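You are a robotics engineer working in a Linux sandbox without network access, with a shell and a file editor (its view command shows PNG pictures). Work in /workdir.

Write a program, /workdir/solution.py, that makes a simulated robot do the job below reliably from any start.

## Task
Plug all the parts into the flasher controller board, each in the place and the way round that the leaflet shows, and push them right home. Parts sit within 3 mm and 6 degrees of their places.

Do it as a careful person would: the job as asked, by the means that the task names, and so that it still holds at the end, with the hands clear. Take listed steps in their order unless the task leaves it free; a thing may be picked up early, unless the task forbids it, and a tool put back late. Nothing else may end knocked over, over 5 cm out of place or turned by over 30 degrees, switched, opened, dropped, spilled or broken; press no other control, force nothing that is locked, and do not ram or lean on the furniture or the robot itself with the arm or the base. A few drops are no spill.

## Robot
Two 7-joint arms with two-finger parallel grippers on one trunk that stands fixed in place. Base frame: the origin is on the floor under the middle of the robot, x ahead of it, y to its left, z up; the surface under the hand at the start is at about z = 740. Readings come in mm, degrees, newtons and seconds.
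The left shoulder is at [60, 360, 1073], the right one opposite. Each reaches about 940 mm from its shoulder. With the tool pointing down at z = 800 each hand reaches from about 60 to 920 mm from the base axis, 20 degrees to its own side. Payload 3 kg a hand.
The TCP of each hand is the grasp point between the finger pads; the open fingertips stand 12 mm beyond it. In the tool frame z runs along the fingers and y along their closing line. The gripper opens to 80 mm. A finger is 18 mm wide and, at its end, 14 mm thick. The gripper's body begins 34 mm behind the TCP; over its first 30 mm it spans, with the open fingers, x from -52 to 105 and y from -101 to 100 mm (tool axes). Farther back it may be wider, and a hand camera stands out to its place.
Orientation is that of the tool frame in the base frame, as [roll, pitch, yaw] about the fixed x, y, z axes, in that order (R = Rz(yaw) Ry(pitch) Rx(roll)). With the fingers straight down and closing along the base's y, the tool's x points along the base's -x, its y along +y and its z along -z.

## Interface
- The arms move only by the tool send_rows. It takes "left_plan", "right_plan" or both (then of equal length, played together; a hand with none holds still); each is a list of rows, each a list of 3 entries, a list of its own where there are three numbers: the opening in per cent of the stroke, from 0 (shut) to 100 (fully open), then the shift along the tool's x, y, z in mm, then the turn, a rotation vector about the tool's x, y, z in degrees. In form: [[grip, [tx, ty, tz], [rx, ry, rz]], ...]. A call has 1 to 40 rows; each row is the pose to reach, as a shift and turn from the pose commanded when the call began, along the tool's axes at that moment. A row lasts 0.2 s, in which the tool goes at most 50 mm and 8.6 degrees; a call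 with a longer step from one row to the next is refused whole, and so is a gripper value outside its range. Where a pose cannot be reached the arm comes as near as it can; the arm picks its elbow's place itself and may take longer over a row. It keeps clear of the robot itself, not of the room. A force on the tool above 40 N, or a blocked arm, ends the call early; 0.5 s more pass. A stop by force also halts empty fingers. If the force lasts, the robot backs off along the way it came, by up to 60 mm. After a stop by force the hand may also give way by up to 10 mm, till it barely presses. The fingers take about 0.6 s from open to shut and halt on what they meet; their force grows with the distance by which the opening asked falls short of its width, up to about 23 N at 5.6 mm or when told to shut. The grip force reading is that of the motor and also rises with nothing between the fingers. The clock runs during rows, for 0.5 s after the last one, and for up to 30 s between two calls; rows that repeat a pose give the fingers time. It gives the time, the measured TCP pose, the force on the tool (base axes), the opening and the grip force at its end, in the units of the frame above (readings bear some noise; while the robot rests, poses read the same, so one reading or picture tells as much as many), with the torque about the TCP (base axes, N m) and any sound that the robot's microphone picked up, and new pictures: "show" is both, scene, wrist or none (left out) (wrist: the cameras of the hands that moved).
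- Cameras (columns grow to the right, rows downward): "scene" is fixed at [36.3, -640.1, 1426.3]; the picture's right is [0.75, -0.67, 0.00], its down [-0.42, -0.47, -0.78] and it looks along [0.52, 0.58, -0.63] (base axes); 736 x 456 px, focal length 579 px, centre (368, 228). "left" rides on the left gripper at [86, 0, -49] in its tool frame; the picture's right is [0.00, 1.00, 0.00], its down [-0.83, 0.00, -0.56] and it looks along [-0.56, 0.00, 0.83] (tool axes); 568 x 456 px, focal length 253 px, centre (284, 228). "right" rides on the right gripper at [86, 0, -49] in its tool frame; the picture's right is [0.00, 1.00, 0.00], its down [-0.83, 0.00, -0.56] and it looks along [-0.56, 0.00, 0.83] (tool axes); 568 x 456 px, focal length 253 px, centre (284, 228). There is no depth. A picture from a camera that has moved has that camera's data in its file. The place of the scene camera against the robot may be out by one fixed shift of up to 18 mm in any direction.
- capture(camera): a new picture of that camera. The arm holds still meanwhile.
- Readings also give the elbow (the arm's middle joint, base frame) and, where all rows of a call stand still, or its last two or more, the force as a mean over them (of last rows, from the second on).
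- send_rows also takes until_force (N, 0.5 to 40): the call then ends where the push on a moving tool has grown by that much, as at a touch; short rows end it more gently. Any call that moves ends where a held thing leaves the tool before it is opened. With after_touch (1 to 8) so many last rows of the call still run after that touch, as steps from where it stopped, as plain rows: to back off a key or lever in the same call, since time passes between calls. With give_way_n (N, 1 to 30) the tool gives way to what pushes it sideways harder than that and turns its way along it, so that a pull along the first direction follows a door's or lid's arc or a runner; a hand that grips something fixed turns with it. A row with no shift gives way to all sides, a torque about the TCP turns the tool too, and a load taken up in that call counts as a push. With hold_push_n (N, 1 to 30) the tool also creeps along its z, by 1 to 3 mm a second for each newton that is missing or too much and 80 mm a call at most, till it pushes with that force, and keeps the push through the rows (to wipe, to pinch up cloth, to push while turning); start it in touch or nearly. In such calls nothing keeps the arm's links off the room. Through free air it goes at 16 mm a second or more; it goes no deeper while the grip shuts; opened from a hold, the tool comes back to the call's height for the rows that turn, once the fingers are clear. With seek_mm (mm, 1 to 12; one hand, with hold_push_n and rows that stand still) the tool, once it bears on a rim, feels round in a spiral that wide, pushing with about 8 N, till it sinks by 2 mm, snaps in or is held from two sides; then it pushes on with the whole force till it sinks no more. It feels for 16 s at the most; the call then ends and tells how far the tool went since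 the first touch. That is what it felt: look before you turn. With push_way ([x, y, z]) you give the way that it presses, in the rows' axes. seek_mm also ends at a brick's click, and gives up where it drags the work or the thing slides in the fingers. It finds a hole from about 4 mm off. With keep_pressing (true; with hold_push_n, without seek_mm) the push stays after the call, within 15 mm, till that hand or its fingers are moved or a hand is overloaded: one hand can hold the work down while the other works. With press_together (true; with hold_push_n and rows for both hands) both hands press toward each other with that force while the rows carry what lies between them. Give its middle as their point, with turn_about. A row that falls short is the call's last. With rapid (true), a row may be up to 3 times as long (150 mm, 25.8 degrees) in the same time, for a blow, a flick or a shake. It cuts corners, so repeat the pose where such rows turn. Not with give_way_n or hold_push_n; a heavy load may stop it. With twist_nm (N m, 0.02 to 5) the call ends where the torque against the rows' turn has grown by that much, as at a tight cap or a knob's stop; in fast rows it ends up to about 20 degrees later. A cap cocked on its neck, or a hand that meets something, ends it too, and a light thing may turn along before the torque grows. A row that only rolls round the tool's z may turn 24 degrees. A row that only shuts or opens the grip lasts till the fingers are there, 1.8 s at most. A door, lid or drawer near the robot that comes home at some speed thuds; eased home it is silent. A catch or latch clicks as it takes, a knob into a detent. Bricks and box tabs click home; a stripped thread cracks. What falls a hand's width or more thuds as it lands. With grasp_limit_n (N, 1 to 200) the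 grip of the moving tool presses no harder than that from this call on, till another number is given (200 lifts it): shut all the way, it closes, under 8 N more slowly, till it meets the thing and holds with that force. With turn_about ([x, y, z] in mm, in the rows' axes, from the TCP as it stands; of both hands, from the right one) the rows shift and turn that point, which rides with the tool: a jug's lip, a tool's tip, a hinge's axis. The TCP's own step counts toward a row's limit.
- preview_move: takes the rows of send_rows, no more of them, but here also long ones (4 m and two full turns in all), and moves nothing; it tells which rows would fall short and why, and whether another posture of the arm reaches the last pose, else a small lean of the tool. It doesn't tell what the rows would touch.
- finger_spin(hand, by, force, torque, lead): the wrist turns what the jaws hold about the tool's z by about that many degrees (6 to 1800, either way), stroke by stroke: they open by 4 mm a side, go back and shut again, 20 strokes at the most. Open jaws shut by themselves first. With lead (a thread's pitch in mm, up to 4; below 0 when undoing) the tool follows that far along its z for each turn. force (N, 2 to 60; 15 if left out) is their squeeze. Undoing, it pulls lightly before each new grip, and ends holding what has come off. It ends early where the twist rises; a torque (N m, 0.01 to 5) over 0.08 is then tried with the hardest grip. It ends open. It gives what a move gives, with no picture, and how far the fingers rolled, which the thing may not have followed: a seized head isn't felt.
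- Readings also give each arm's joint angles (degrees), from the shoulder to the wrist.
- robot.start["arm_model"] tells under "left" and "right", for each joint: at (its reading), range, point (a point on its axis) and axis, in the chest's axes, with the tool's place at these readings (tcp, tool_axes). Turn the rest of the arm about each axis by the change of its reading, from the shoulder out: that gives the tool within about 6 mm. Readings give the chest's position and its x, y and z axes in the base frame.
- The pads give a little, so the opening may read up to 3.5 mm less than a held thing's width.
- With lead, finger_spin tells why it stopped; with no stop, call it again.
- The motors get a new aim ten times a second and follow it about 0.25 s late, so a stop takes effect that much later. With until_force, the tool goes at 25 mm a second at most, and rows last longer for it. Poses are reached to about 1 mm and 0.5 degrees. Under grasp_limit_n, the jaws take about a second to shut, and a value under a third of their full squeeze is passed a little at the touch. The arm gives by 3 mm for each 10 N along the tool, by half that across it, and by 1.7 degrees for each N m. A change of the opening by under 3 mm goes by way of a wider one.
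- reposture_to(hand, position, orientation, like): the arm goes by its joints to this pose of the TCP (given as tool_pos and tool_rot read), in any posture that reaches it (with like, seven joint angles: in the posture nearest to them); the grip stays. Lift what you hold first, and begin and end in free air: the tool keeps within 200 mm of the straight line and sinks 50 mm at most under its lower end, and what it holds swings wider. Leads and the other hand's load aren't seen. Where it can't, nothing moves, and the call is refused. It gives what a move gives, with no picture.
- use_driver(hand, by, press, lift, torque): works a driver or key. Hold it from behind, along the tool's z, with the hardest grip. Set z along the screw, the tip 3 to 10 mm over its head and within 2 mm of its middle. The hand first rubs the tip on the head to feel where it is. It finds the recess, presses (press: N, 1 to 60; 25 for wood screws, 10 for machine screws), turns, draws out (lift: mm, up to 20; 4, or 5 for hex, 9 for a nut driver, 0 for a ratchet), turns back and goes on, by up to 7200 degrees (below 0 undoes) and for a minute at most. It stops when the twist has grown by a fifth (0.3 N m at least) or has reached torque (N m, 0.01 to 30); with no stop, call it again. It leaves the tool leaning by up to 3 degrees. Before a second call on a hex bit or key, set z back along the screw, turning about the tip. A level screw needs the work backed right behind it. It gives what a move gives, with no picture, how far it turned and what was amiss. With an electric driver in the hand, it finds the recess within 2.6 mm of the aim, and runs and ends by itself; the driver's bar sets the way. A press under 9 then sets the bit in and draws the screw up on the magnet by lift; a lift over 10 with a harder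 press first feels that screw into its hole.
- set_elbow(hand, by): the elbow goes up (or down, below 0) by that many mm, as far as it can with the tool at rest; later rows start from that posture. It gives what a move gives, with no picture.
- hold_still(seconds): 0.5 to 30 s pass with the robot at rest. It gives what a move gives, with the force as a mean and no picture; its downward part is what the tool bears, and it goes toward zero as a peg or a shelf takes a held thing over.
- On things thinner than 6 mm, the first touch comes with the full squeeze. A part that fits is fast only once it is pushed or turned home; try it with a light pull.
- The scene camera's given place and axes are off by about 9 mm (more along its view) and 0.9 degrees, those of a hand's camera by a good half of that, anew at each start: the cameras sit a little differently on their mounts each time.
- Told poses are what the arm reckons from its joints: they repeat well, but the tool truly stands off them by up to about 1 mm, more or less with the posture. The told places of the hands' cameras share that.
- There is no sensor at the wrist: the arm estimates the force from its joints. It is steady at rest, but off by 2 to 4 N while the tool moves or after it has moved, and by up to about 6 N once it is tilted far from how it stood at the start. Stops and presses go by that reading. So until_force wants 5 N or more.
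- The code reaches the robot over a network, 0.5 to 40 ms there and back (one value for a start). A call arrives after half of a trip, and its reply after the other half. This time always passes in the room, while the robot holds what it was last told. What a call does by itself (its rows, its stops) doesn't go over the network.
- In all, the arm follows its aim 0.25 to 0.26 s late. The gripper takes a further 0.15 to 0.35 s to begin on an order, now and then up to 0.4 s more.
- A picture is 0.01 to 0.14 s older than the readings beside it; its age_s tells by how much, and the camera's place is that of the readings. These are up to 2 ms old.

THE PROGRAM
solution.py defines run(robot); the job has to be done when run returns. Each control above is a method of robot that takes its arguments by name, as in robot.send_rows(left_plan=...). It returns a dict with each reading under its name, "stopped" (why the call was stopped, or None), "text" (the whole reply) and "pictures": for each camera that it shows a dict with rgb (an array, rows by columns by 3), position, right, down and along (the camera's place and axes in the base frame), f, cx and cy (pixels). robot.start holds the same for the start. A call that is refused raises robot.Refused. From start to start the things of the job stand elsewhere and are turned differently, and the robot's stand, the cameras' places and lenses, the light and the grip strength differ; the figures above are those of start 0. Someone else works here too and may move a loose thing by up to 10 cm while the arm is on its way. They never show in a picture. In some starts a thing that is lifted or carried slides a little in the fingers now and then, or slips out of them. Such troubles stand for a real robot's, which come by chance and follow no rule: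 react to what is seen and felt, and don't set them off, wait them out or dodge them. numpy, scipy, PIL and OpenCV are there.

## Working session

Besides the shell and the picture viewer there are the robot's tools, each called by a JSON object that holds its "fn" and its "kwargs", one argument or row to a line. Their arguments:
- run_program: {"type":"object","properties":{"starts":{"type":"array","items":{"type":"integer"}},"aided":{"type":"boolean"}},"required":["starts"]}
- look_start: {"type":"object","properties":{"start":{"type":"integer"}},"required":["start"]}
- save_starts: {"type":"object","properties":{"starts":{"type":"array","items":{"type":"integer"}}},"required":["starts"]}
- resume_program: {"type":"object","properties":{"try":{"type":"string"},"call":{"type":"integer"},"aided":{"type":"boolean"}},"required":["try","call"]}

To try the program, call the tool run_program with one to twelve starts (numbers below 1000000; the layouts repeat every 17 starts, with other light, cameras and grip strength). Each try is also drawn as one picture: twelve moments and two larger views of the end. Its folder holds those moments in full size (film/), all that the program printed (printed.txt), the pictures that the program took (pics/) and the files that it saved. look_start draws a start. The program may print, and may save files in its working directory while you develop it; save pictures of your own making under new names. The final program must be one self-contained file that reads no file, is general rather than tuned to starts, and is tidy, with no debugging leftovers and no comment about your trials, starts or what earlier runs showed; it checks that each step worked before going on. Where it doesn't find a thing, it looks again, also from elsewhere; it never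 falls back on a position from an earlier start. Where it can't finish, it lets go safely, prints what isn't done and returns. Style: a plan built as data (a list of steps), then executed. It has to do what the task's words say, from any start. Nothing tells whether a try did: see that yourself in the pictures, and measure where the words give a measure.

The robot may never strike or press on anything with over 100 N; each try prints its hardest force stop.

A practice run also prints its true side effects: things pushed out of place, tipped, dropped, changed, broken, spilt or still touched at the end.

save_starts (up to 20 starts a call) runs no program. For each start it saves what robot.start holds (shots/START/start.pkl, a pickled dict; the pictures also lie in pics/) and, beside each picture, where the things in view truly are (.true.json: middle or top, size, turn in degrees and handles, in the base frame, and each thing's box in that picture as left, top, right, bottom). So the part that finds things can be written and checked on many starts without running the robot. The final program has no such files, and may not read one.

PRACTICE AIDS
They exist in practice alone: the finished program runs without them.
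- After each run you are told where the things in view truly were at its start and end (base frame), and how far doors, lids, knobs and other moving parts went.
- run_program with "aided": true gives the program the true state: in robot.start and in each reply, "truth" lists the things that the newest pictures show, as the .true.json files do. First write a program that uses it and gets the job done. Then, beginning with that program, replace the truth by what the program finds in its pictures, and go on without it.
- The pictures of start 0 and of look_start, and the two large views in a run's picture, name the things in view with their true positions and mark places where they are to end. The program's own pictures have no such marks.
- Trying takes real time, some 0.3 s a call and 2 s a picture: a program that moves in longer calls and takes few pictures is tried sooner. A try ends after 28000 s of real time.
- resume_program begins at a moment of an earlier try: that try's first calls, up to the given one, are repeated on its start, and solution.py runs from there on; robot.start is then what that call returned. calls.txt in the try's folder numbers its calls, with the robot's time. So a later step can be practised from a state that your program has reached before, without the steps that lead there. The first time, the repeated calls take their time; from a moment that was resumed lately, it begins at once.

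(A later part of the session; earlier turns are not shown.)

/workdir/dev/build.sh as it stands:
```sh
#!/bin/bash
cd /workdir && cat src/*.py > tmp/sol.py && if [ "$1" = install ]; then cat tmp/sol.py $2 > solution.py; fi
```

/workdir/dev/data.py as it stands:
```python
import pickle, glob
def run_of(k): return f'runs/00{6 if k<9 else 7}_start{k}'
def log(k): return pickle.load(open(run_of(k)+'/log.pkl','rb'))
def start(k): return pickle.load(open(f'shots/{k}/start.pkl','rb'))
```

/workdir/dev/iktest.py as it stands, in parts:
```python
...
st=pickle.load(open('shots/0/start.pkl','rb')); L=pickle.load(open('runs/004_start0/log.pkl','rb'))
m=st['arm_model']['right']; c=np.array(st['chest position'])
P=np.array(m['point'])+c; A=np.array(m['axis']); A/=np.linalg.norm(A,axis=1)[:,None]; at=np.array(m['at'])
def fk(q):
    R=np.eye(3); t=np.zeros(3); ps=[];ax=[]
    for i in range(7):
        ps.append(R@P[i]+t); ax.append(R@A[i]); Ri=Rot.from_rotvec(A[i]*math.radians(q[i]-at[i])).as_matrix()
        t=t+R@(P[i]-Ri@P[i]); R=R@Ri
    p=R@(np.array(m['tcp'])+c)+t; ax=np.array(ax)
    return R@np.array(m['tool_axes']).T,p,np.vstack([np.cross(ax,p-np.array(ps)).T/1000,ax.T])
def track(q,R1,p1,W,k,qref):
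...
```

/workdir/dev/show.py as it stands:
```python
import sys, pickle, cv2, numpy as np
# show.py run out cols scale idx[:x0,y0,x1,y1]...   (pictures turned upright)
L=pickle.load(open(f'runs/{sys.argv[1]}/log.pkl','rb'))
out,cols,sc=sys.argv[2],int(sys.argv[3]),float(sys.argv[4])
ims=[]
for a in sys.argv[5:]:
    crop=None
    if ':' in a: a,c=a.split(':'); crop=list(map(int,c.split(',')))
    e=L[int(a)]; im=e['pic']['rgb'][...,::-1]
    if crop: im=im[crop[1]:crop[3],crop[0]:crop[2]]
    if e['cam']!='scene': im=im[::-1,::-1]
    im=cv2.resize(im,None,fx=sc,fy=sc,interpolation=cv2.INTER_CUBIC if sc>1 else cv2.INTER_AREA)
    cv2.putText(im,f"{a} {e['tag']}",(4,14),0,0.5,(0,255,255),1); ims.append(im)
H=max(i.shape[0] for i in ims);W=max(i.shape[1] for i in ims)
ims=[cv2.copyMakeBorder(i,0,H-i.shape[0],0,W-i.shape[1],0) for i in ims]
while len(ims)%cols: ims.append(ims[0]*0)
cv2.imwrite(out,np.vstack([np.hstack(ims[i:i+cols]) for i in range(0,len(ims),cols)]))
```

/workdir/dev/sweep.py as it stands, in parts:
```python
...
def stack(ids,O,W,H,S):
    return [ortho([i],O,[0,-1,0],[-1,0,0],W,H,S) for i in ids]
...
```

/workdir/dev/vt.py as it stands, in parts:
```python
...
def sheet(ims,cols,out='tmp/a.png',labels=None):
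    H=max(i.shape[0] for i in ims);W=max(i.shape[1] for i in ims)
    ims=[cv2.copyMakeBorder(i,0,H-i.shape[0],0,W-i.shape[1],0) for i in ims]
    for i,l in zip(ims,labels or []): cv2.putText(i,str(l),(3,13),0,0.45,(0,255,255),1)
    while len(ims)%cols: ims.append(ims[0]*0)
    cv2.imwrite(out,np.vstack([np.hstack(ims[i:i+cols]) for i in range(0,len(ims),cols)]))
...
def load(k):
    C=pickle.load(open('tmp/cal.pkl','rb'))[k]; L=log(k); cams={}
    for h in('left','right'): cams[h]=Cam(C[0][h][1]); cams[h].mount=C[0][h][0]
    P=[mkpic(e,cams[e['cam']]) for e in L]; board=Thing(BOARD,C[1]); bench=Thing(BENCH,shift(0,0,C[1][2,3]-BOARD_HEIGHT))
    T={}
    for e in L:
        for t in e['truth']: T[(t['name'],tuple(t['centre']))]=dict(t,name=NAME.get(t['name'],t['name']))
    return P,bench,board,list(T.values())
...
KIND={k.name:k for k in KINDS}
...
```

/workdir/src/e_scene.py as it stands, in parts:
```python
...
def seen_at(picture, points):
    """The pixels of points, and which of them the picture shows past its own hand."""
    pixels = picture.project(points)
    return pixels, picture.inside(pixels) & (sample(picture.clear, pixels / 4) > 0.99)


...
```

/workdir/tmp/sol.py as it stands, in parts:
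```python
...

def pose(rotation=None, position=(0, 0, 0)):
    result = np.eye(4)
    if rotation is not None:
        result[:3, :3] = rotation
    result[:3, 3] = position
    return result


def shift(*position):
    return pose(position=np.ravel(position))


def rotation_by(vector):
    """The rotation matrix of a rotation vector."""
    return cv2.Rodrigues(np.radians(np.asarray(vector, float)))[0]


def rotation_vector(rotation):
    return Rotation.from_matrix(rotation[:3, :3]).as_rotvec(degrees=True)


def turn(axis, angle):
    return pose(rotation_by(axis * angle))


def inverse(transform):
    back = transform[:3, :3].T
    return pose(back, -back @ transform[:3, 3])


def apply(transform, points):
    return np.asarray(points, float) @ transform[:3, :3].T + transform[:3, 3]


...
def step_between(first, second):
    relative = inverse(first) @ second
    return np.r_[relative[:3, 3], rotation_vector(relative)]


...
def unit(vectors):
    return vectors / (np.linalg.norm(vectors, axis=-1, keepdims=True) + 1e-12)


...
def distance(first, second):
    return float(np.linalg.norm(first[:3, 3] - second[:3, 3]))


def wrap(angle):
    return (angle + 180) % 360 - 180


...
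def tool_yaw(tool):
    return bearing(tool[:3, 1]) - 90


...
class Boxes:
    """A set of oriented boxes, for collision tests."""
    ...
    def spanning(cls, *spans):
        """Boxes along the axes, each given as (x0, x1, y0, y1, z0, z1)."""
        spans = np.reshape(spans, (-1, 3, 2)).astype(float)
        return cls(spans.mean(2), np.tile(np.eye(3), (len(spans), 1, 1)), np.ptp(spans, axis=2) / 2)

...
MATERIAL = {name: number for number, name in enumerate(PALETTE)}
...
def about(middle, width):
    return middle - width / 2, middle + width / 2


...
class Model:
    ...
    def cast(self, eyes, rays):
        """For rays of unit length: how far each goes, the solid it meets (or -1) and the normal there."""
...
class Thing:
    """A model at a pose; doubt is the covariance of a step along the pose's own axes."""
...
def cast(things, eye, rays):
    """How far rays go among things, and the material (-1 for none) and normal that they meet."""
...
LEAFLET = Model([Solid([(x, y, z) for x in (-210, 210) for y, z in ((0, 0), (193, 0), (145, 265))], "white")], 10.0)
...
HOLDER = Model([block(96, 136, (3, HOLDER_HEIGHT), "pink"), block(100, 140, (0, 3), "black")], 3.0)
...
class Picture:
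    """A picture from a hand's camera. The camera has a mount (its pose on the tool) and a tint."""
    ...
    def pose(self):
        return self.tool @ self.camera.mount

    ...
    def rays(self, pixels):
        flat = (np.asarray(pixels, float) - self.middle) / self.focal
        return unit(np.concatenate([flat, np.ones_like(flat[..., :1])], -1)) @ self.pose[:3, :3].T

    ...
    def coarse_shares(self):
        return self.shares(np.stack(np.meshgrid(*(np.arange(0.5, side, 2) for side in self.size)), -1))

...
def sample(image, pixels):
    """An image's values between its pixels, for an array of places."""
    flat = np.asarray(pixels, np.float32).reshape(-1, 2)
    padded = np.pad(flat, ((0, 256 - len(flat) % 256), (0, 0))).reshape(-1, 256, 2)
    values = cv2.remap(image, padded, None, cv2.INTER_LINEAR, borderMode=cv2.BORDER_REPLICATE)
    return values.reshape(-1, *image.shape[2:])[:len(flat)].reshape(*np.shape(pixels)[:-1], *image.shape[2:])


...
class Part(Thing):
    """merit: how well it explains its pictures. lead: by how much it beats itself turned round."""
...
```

View /workdir/tmp/a.png

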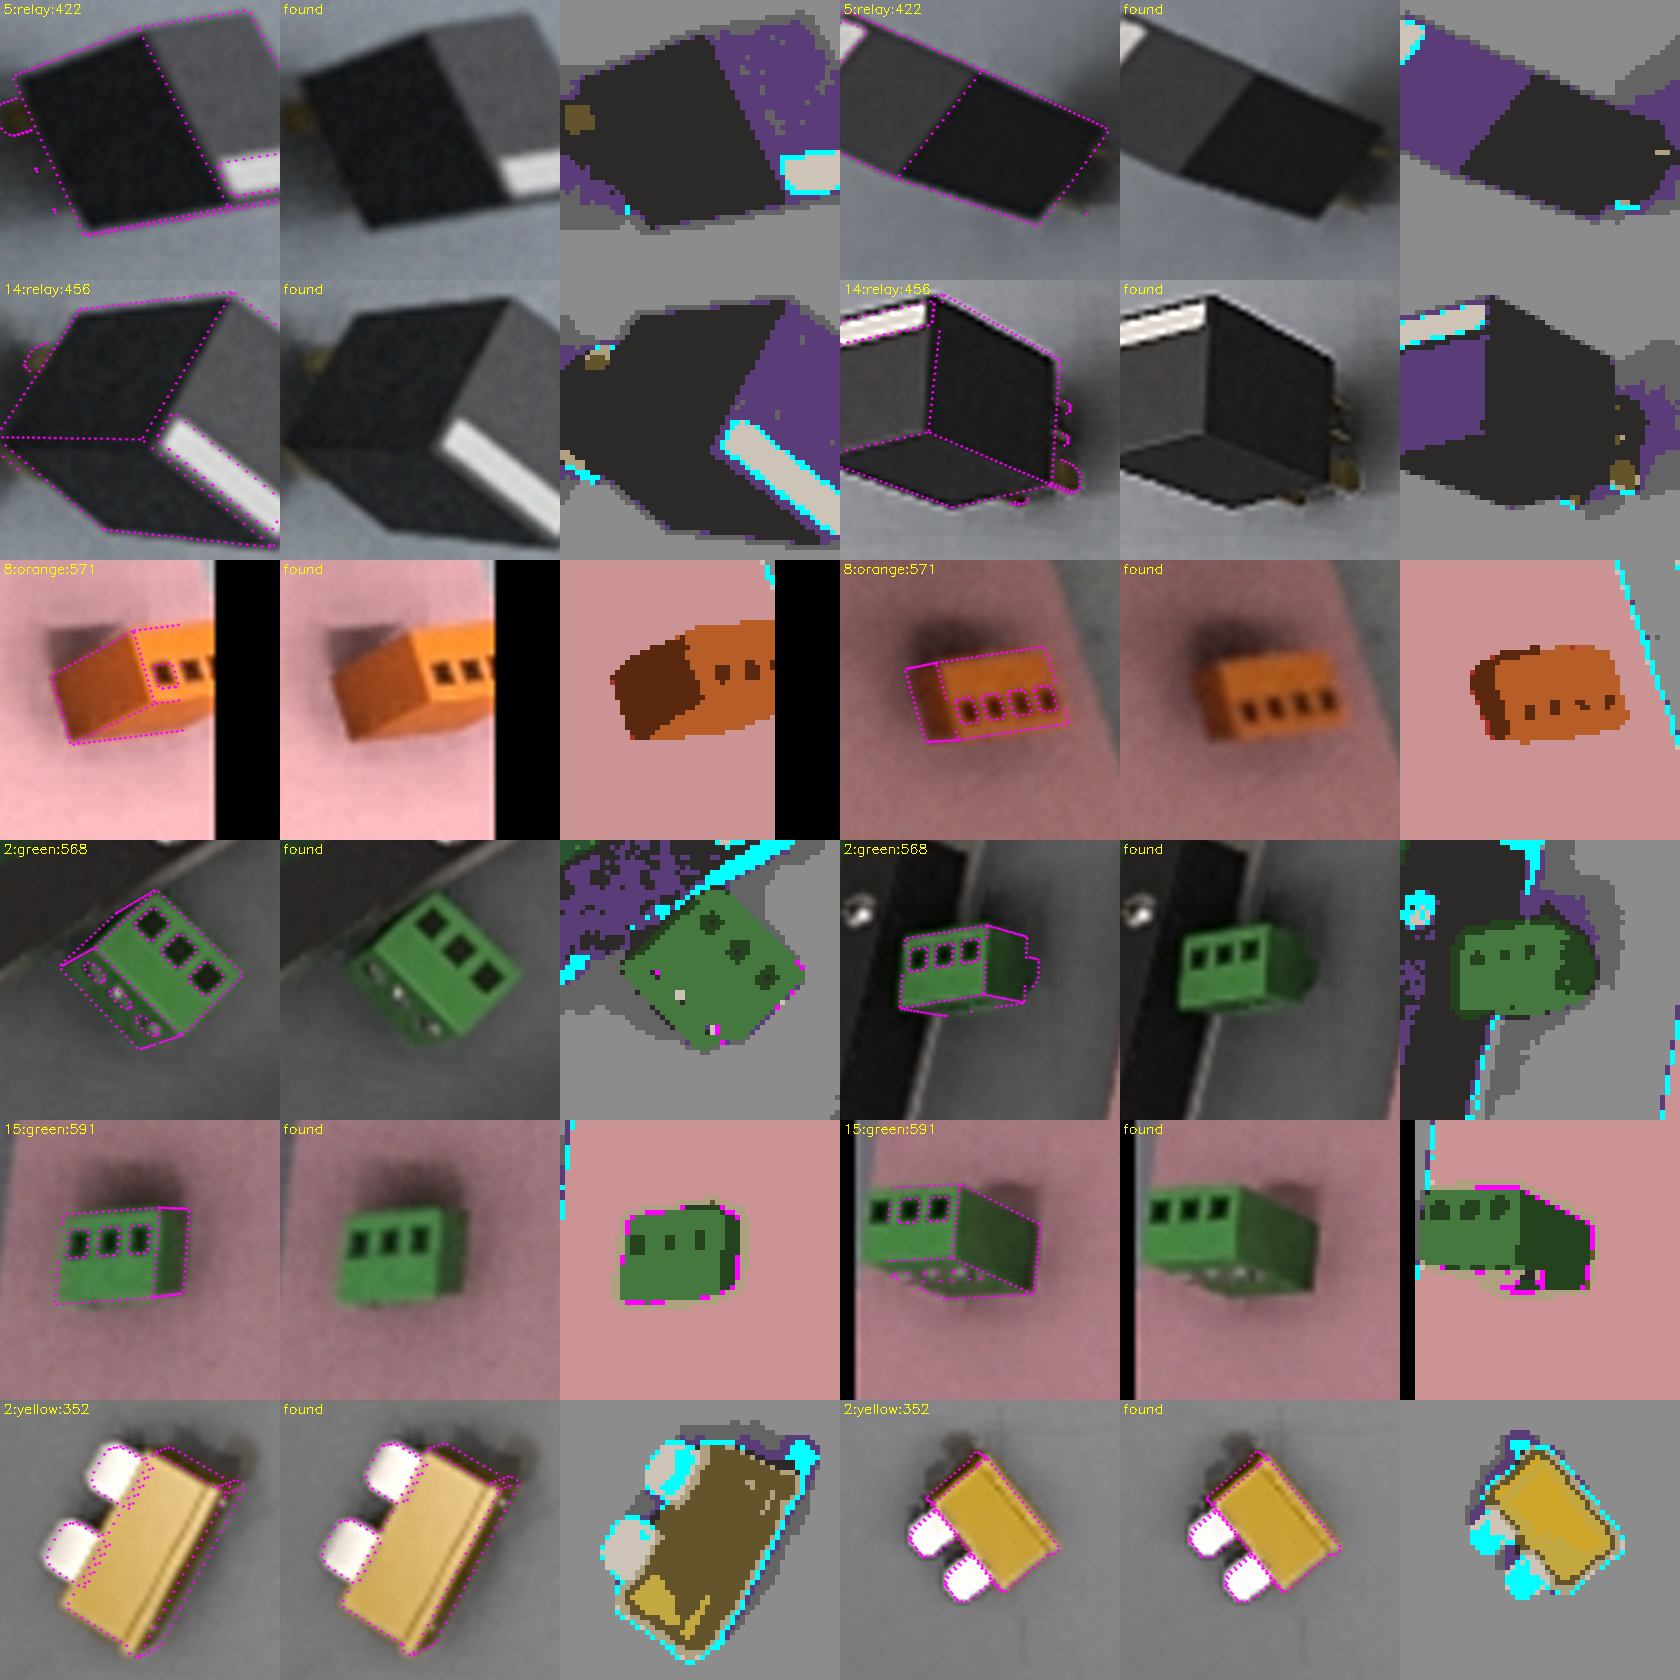

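```bash
cd /workdir; python3 dev/show.py 005_start0 tmp/a.png 3 2 46:184,150,384,400 48:184,200,384,450 49:184,130,384,380 50:184,130,384,380 51:184,130,384,380 52:184,200,384,450
```

```text
(no output)
```

View /workdir/tmp/a.png

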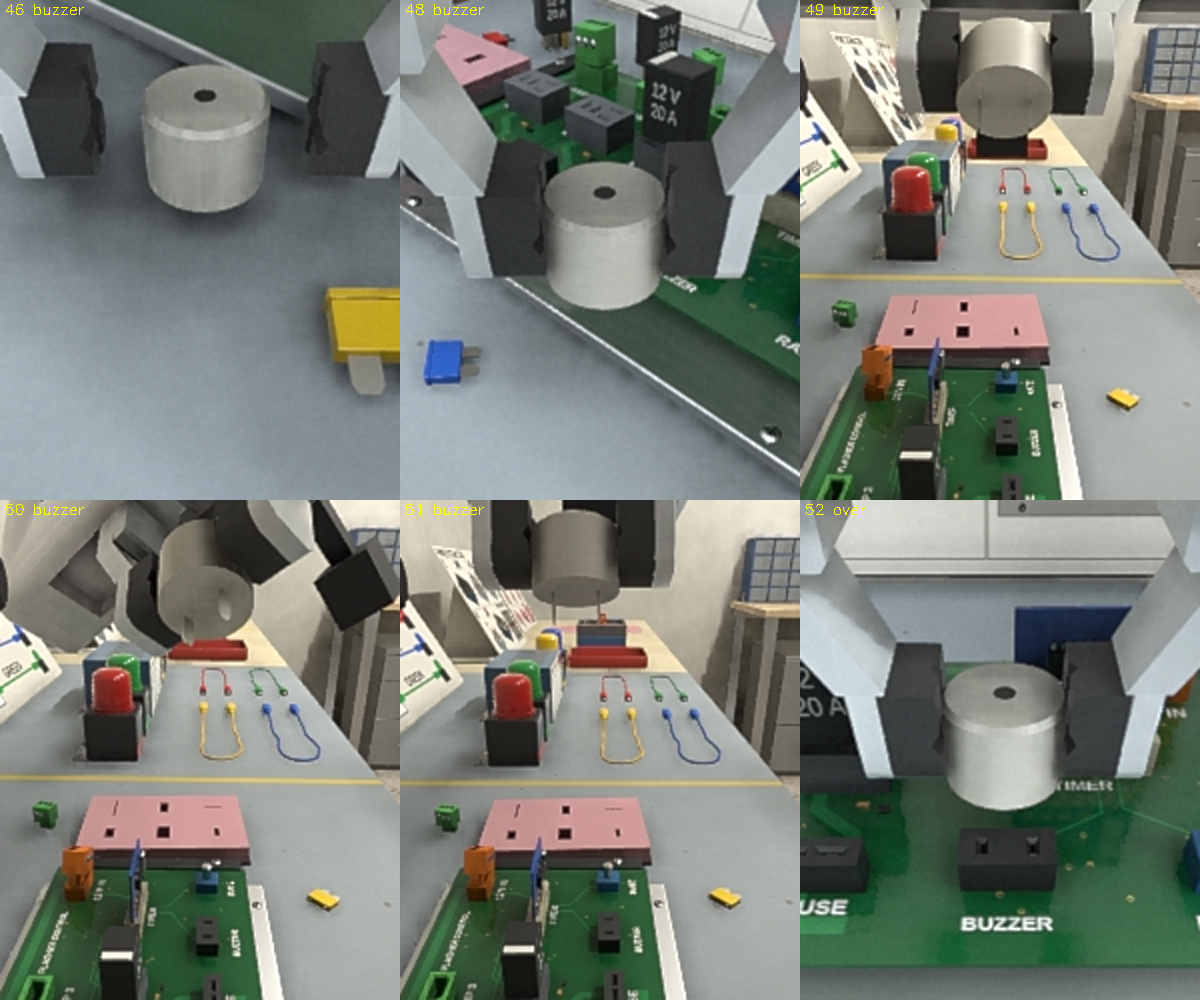

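```bash
cd /workdir; cat >> src/e_scene.py <<'E'


CELL = 8.0
CELLS = np.stack(np.meshgrid(np.arange(150, 1200, CELL), np.arange(-850, 850, CELL)), -1)


def bare_bench(picture):
    """Which of a picture's coarse pixels show the bench, in light or shade, or the tape on it."""
    names = ("bench", "shadow", "tape")
    bare = picture.coarse_shares[..., [MATERIAL[name] for name in names]].sum(-1) > 0.5
    return np.float32(cv2.morphologyEx(np.uint8(bare), cv2.MORPH_CLOSE, np.ones((3, 3))))


def map_clutter(pictures, bench, known):
    """Boxes round whatever else stands on the bench, and the cells where the bench is free.

    A place is empty if some picture shows the bench, or a known thing, through it.
    """
    level, heights = bench.pose[2, 3], np.array([0, 10, 25, 45, 70, 100, 135, 175])
    points = np.stack([np.dstack([CELLS, np.full(CELLS.shape[:2], level + height)]) for height in heights])
    views, empty = np.zeros((2, *points.shape[:3]))
    for picture in pictures:
        pixels = np.stack(np.meshgrid(*(np.arange(0.5, side, 2) for side in picture.size)), -1)
        covered = cast(known, picture.eye, picture.rays(pixels[::2, ::2].reshape(-1, 2)))[1] >= 0
        covered = cv2.dilate(np.float32(covered).reshape(pixels[::2, ::2].shape[:2]), np.ones((5, 5)))
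        pixels, seen = seen_at(picture, points)
        seen &= picture.rays(pixels)[..., 2] < -0.35
        views += seen
        empty += seen & (np.maximum(sample(bare_bench(picture), pixels / 2), sample(covered, pixels / 4)) > 0.9)
    free = cv2.morphologyEx(np.uint8(empty[0] > 0.5 * views[0]), cv2.MORPH_OPEN, np.ones((5, 5)))
    _, labels, stats, _ = cv2.connectedComponentsWithStats(free)
    outline = cv2.convexHull(cv2.findNonZero(np.uint8(labels == 1 + stats[1:, 4].argmax())))
    on_bench = cv2.erode(cv2.fillConvexPoly(np.zeros_like(free), outline, 1), np.ones((3, 3))) > 0
    layers = np.cumprod((empty == 0) & (views > 0) & on_bench, axis=0).sum(0)
    tops = np.where(layers > 1, np.r_[heights, 220][layers], 0)
    tops = tops[:len(tops) // 2 * 2, :tops.shape[1] // 2 * 2].reshape(len(tops) // 2, 2, -1, 2).max(axis=(1, 3))
    spans = [(*about(x, 2 * CELL), *about(y, 2 * CELL), level, level + tops[row, column])
             for row, column in np.argwhere(tops) for x, y in [CELLS[2 * row, 2 * column] + CELL / 2]]
    return Boxes.spanning(*spans), (free > 0) & on_bench
E
cd dev; cat > t11.py <<'E'
from vt import *
def job(k):
    P,bench,board,T=load(k)
    F,parts=pickle.load(open(f'tmp/found{k}.pkl','rb')); known=[board]+[Thing(HOLDER if h else LEAFLET,w) for h,l,w in F if h or l]+[Part(KIND[n].model,w,None,KIND[n]) for n,w,*_ in parts]
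    t0=time.time(); B,free=map_clutter(P,bench,known); print(k,len(B.centres),round(time.time()-t0,1),end='; ')
    im=cv2.resize(np.uint8(free)*90,None,fx=2,fy=2,interpolation=0); im=cv2.cvtColor(im,cv2.COLOR_GRAY2BGR)
    px=lambda p:tuple(np.int32((np.array(p[:2])-CELLS[0,0])/CELL*2+1))
    for c,h in zip(B.centres,B.halves): cv2.rectangle(im,px(c-h),px(c+h-4),cv2.applyColorMap(np.uint8([[2*h[2]]]),cv2.COLORMAP_JET)[0,0].tolist(),-1)
    for t in known: cv2.polylines(im,[cv2.convexHull(np.array([px(p) for p in apply(t.pose,t.model.corners)]))],True,(255,255,255),1)
    for t in T:
        if 'lamp' in t['name']: cv2.circle(im,px(t['centre']),8,(255,0,255),1)
    return np.ascontiguousarray(im.transpose(1,0,2)[::-1,::-1])
sheet([job(k) for k in range(16)],4,labels=list(range(16)))
E
python3 t11.py
```

```text
0 217 1.0; 1 304 0.9; 2 450 0.9; 3 213 0.9; 4 332 0.9; 5 379 0.9; 6 530 1.0; 7 199 0.9; 8 417 0.9; 9 322 0.9; 10 320 1.0; 11 272 1.0; 12 416 1.0; 13 427 1.0; 14 194 1.0; 15 385 1.0; 
```

View /workdir/tmp/a.png

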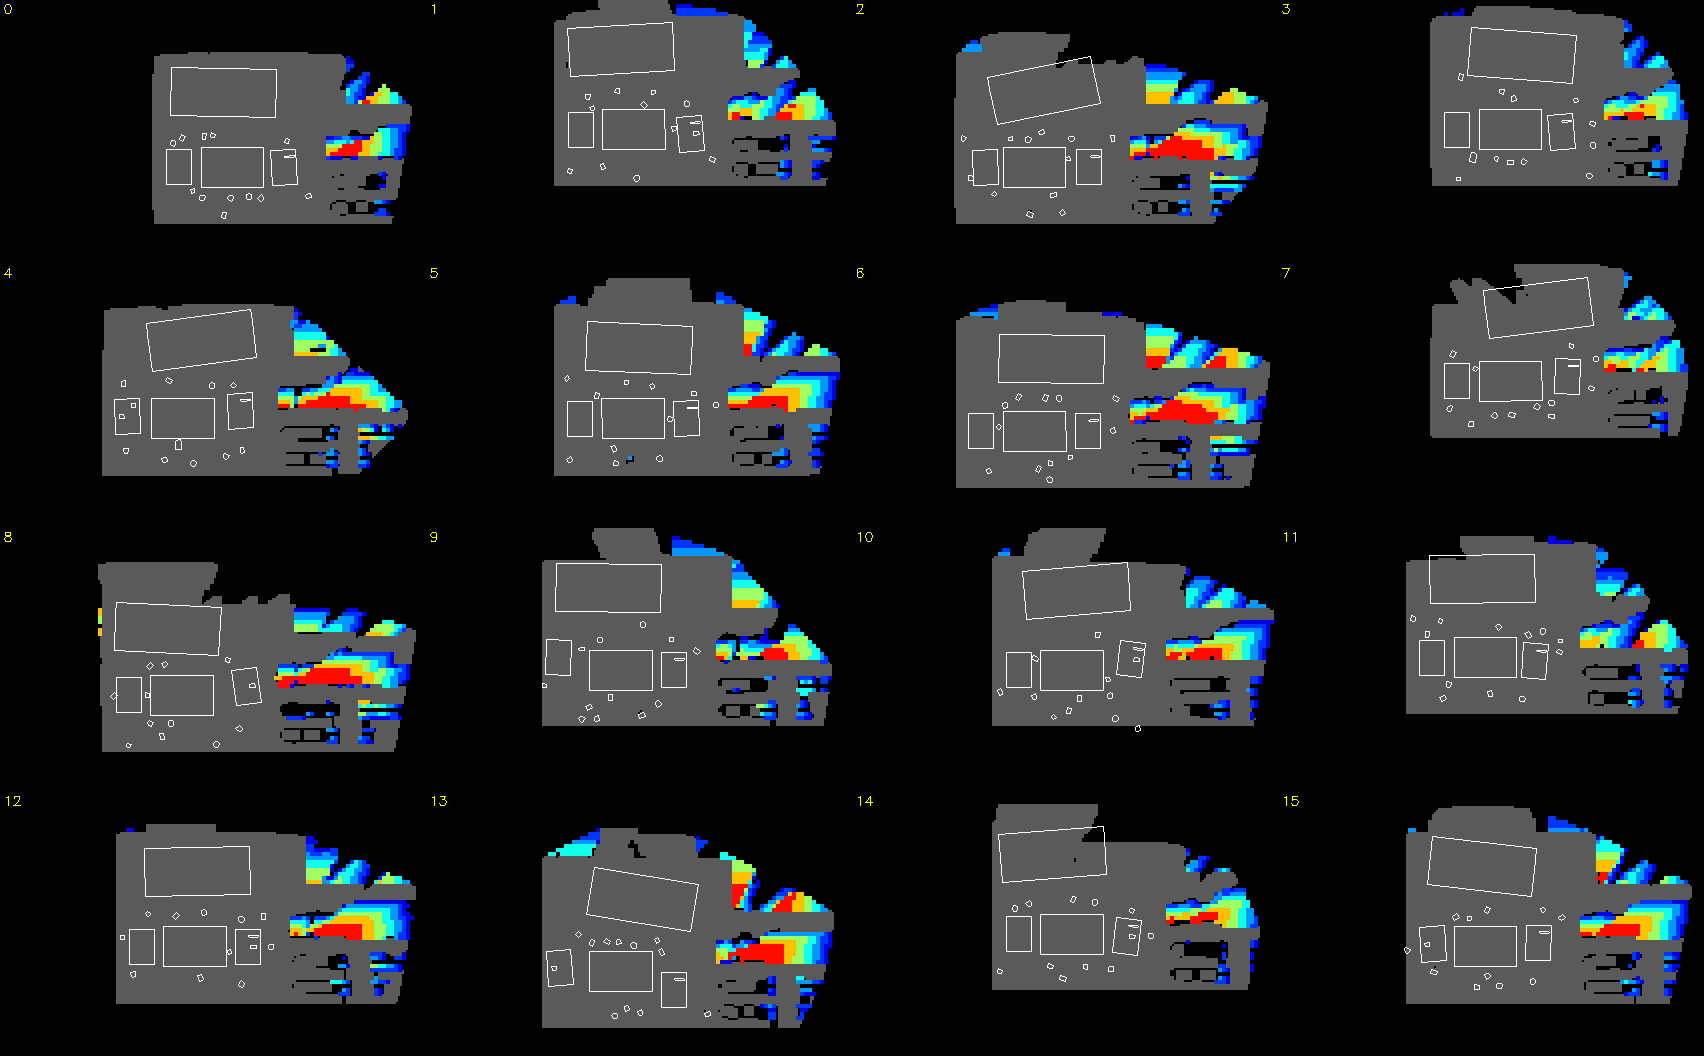

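```bash
cd /workdir; cat > src/g_arm.py <<'E'


# ----------------------------------------------------------------------------------------------
# The arms
# ----------------------------------------------------------------------------------------------

class Trouble(Exception):
    """A step didn't work as planned."""


FULL_OPENING = 80.0
PAD_OUTLINE = np.float32([(9, -6), (9, 7), (7.6, 10), (4.6, 11.6), (-4.6, 11.6), (-7.6, 10), (-9, 7), (-9, -6)])
HAND_BODY = (Boxes.spanning((-22, 22, -102, 102, -42, -34), (-32, 32, -102, 102, -126, -40),
                            (-52, -28, -16, 16, -86, -46), (-50, 50, -50, 50, -270, -126))
             + Boxes.spanning((-26, 0, -15, 15, -26, 0), (-90, -26, -9, 9, -24, -4)).at(shift(99, 0, -49) @ turn(Y, -34)))
TRUNK = Boxes.spanning((-200, 150, -220, 220, 0, 1500))
LINK_RADIUS = 70.0


@functools.lru_cache(maxsize=None)
def finger_boxes(opening):
    slices = ((9, 0, 14, -7, 7.5), (7.6, 0, 14, 7, 10), (4.8, 0, 14, 9, 11.6), (10.5, 2, 21, -14, -3), (10.5, 2, 28, -34, -14))
    return Boxes.spanning(*((-x, x, *sorted((side * (opening / 2 + inner), side * (opening / 2 + outer))), low, high)
                            for x, inner, outer, low, high in slices for side in (-1, 1)))


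def glide(start, end, swing=None, step=45.0, angle=8.0):
    """Poses from one to another, easing in and out; swing is the change of yaw, the short way if None."""
    swing = wrap(tool_yaw(end) - tool_yaw(start)) if swing is None else swing
    travel, rest = end[:3, 3] - start[:3, 3], rotation_vector(inverse(turn(Z, swing) @ start) @ end)
    count = math.ceil(max(np.linalg.norm(travel) / step, math.hypot(swing, np.linalg.norm(rest)) / angle, 0.1))
    speeds = np.r_[0.5, np.ones(count - 1), 0.5]
    return [pose(rotation_by(Z * swing * share) @ start[:3, :3] @ rotation_by(rest * share), start[:3, 3] + travel * share)
            for share in np.cumsum(speeds) / count]


def raised(tool, height):
    return shift(0, 0, height) @ tool


class Linkage:
    """An arm's joints, to tell ahead how it will follow a path."""

    def __init__(self, model, chest):
        self.rest, self.limits = np.array(model["at"]), np.array(model["range"])
        self.points, self.axes = apply(chest, model["point"]), unit(np.array(model["axis"]) @ chest[:3, :3].T)
        self.tool = chest @ pose(Rotation.from_matrix(np.transpose(model["tool_axes"])).as_matrix(), model["tcp"])

    def posed(self, joints):
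        """The tool's pose, and a point on each joint's axis with that axis."""
        rotation, offset, points, axes = np.eye(3), np.zeros(3), np.empty((7, 3)), np.empty((7, 3))
        for k, (point, axis, angle) in enumerate(zip(self.points, self.axes, joints - self.rest)):
            points[k], axes[k] = rotation @ point + offset, rotation @ axis
            rotation = rotation @ rotation_by(axis * angle)
            offset = points[k] - rotation @ point
        return pose(rotation, offset) @ self.tool, points, axes

    def links(self, joints):
        """The middles of balls that cover the forearm and the wrist."""
        points = self.posed(joints)[1]
        return np.linspace(points[3], points[4], 5)

    def follow(self, joints, path):
        """The joint angles along a path, or None where it is out of reach or would whip a joint round."""
        postures = []
        for target in path:
            before = joints
            for _ in range(3):
                tool, points, axes = self.posed(joints)
                miss = np.r_[(target[:3, 3] - tool[:3, 3]) / 1000, cv2.Rodrigues(target[:3, :3] @ tool[:3, :3].T)[0].ravel()]
                slopes = np.c_[np.cross(axes, tool[:3, 3] - points) / 1000, axes]
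                joints = joints + np.degrees(slopes @ np.linalg.solve(slopes.T @ slopes + 1e-6 * np.eye(6), miss))
            spare = np.minimum(joints - self.limits[:, 0], self.limits[:, 1] - joints)
            if np.abs(miss).max() > 0.002 or np.abs(joints - before).max() > 24 or spare.min() < 5 or spare[3] < 20:
                return None
            postures.append(joints)
        return postures


@dataclass(eq=False)
class Camera:
    """A hand's camera: its told and its true pose on the tool, and its colour cast."""
    told: np.ndarray
    mount: np.ndarray
    tint: np.ndarray = 1.0
    pad_point: np.ndarray = None


class Arm:
    """One arm. reading is the robot's latest reply, which both arms share."""

    def __init__(self, robot, name, reading):
        self.robot, self.name, self.reading = robot, name, reading
        self.side = 1 if name == "left" else -1
        chest = pose(np.transpose(reading["chest axes"]), reading["chest position"])
        self.linkage = Linkage(robot.start["arm_model"][name], chest)
        self.camera, self.opening = None, FULL_OPENING

    @property
    def tool(self):
        rotation = Rotation.from_euler("xyz", self.reading[f"{self.name}_tool_rot"], degrees=True)
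        return pose(rotation.as_matrix(), self.reading[f"{self.name}_tool_pos"])

    @property
    def joints(self):
        return np.array(self.reading[f"{self.name}_joint angles"])

    @property
    def width(self):
        return self.reading[f"{self.name}_width"]

    @property
    def boxes(self):
        links = self.linkage.links(self.joints)
        balls = Boxes(links, [np.eye(3)] * len(links), np.full(links.shape, LINK_RADIUS))
        return (HAND_BODY + finger_boxes(FULL_OPENING)).at(self.tool) + balls

    def send(self, poses, **options):
        """One call that takes the tool through poses. Gives why it stopped, or None."""
        steps, grip = [step_between(self.tool, where).tolist() for where in poses], 100 * self.opening / FULL_OPENING
        try:
            reply = self.robot.send_rows(**{f"{self.name}_plan": [[grip, step[:3], step[3:]] for step in steps]}, **options)
        except self.robot.Refused as refusal:
            raise Trouble(f"a move was refused: {refusal}") from refusal
        self.reading.update(reply)
        return reply["stopped"]

    def move(self, path):
        """Goes along a path in free air."""
        while path:
            turned = np.array([np.linalg.norm(step_between(self.tool, where)[3:]) for where in path[:40]])
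            count = len(turned) if turned.max() < 165 else int(np.argmax(turned >= 165))
            stopped = self.send(path[:count])
            if stopped or distance(self.tool, path[count - 1]) > 6:
                raise Trouble(f"the {self.name} arm was held up: {stopped or 'out of reach'}")
            path = path[count:]

    def settle(self, target):
        """Goes to a pose close by, and corrects what the arm falls short of it."""
        for _ in range(3):
            miss = np.abs(step_between(self.tool, target))
            if miss[:3].max() < 0.25 and miss[3:].max() < 0.25:
                return
            self.move(glide(self.tool, target, step=20, angle=5))

    def feel(self, target, force):
        """Goes slowly to a pose close by. Tells whether it met that force on the way."""
        return self.send(glide(self.tool, target, step=4, angle=2), until_force=force) is not None

    def grip(self, opening):
        self.opening = float(np.clip(opening, 0, FULL_OPENING))
        self.send([self.tool] * 2)

    def picture(self):
        shot = self.robot.capture(camera=self.name)["pictures"][self.name]
        axes = np.transpose([shot["right"], shot["down"], shot["along"]])
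        told = pose(Rotation.from_matrix(axes).as_matrix(), shot["position"])
        if self.camera is None:
            self.camera = Camera(*[inverse(self.tool) @ told] * 2)
        return Picture(shot, self.camera, told @ inverse(self.camera.told), self.width)
E
python3 - <<'E'
import pickle,numpy as np
L=pickle.load(open('/workdir/runs/005_start0/log.pkl','rb'))
p=L[5]['pic']; print({k:v for k,v in p.items() if k!='rgb'})
print(L[13]['state']['text'][:300]); print(L[33]['state']['text'][-400:]); print([k for k in L[33]['state']])
E
```

```text
{'position': array([ 334.9, -405.6,  836.5]), 'right': array([-0.2772,  0.9608, -0.0054]), 'down': array([0.7918, 0.2317, 0.5652]), 'along': array([ 0.5443,  0.1525, -0.8249]), 'f': 252.8, 'cx': 284.0, 'cy': 228.0, 'age_s': 0.109}
time_s: 52.9
left_tool_pos: [501.9, 186.0, 966.8]
left_tool_rot: [-179.2, 28.7, 90.4]
left_wrist_force: [0.4, -0.8, -0.4]
left_wrist_torque: [0.25, 0.0, -0.2]
left_width: 80.0
left_grasp_force: 0.1
left_joint angles: [20.5, -4.7, -5.3, 143.1, 42.8, 42.6, -107.1]
left_elbow: [114.9, 346.8, 1394.8]
ri
.4, 130.3, -32.8, 29.3, -42.2]
right_elbow: [277.9, -358.9, 1315.8]
right joints allow a turn about the tool's z of: [220.0, -190.0]
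chest position: [0.1, 0.1, 1072.9]
chest axes: [[1.0, 0.0, -0.0001], [0.0, 1.0, 0.0], [0.0001, 0.0, 1.0]]
stopped in row 9 (right hand): the force on the tool changed by as much as was asked; the commanded pose now lies on the row's line, as far along as the tool got
['stopped', 'text', 'time_s', 'left_tool_pos', 'left_tool_rot', 'left_wrist_force', 'left_wrist_torque', 'left_width', 'left_grasp_force', 'left_joint angles', 'left_elbow', 'right_tool_pos', 'right_tool_rot', 'right_wrist_force', 'right_wrist_torque', 'right_width', 'right_grasp_force', 'right_joint angles', 'right_elbow', "right joints allow a turn about the tool's z of", 'chest position', 'chest axes', 'stopped in row 9 (right hand)', 'truth']
```

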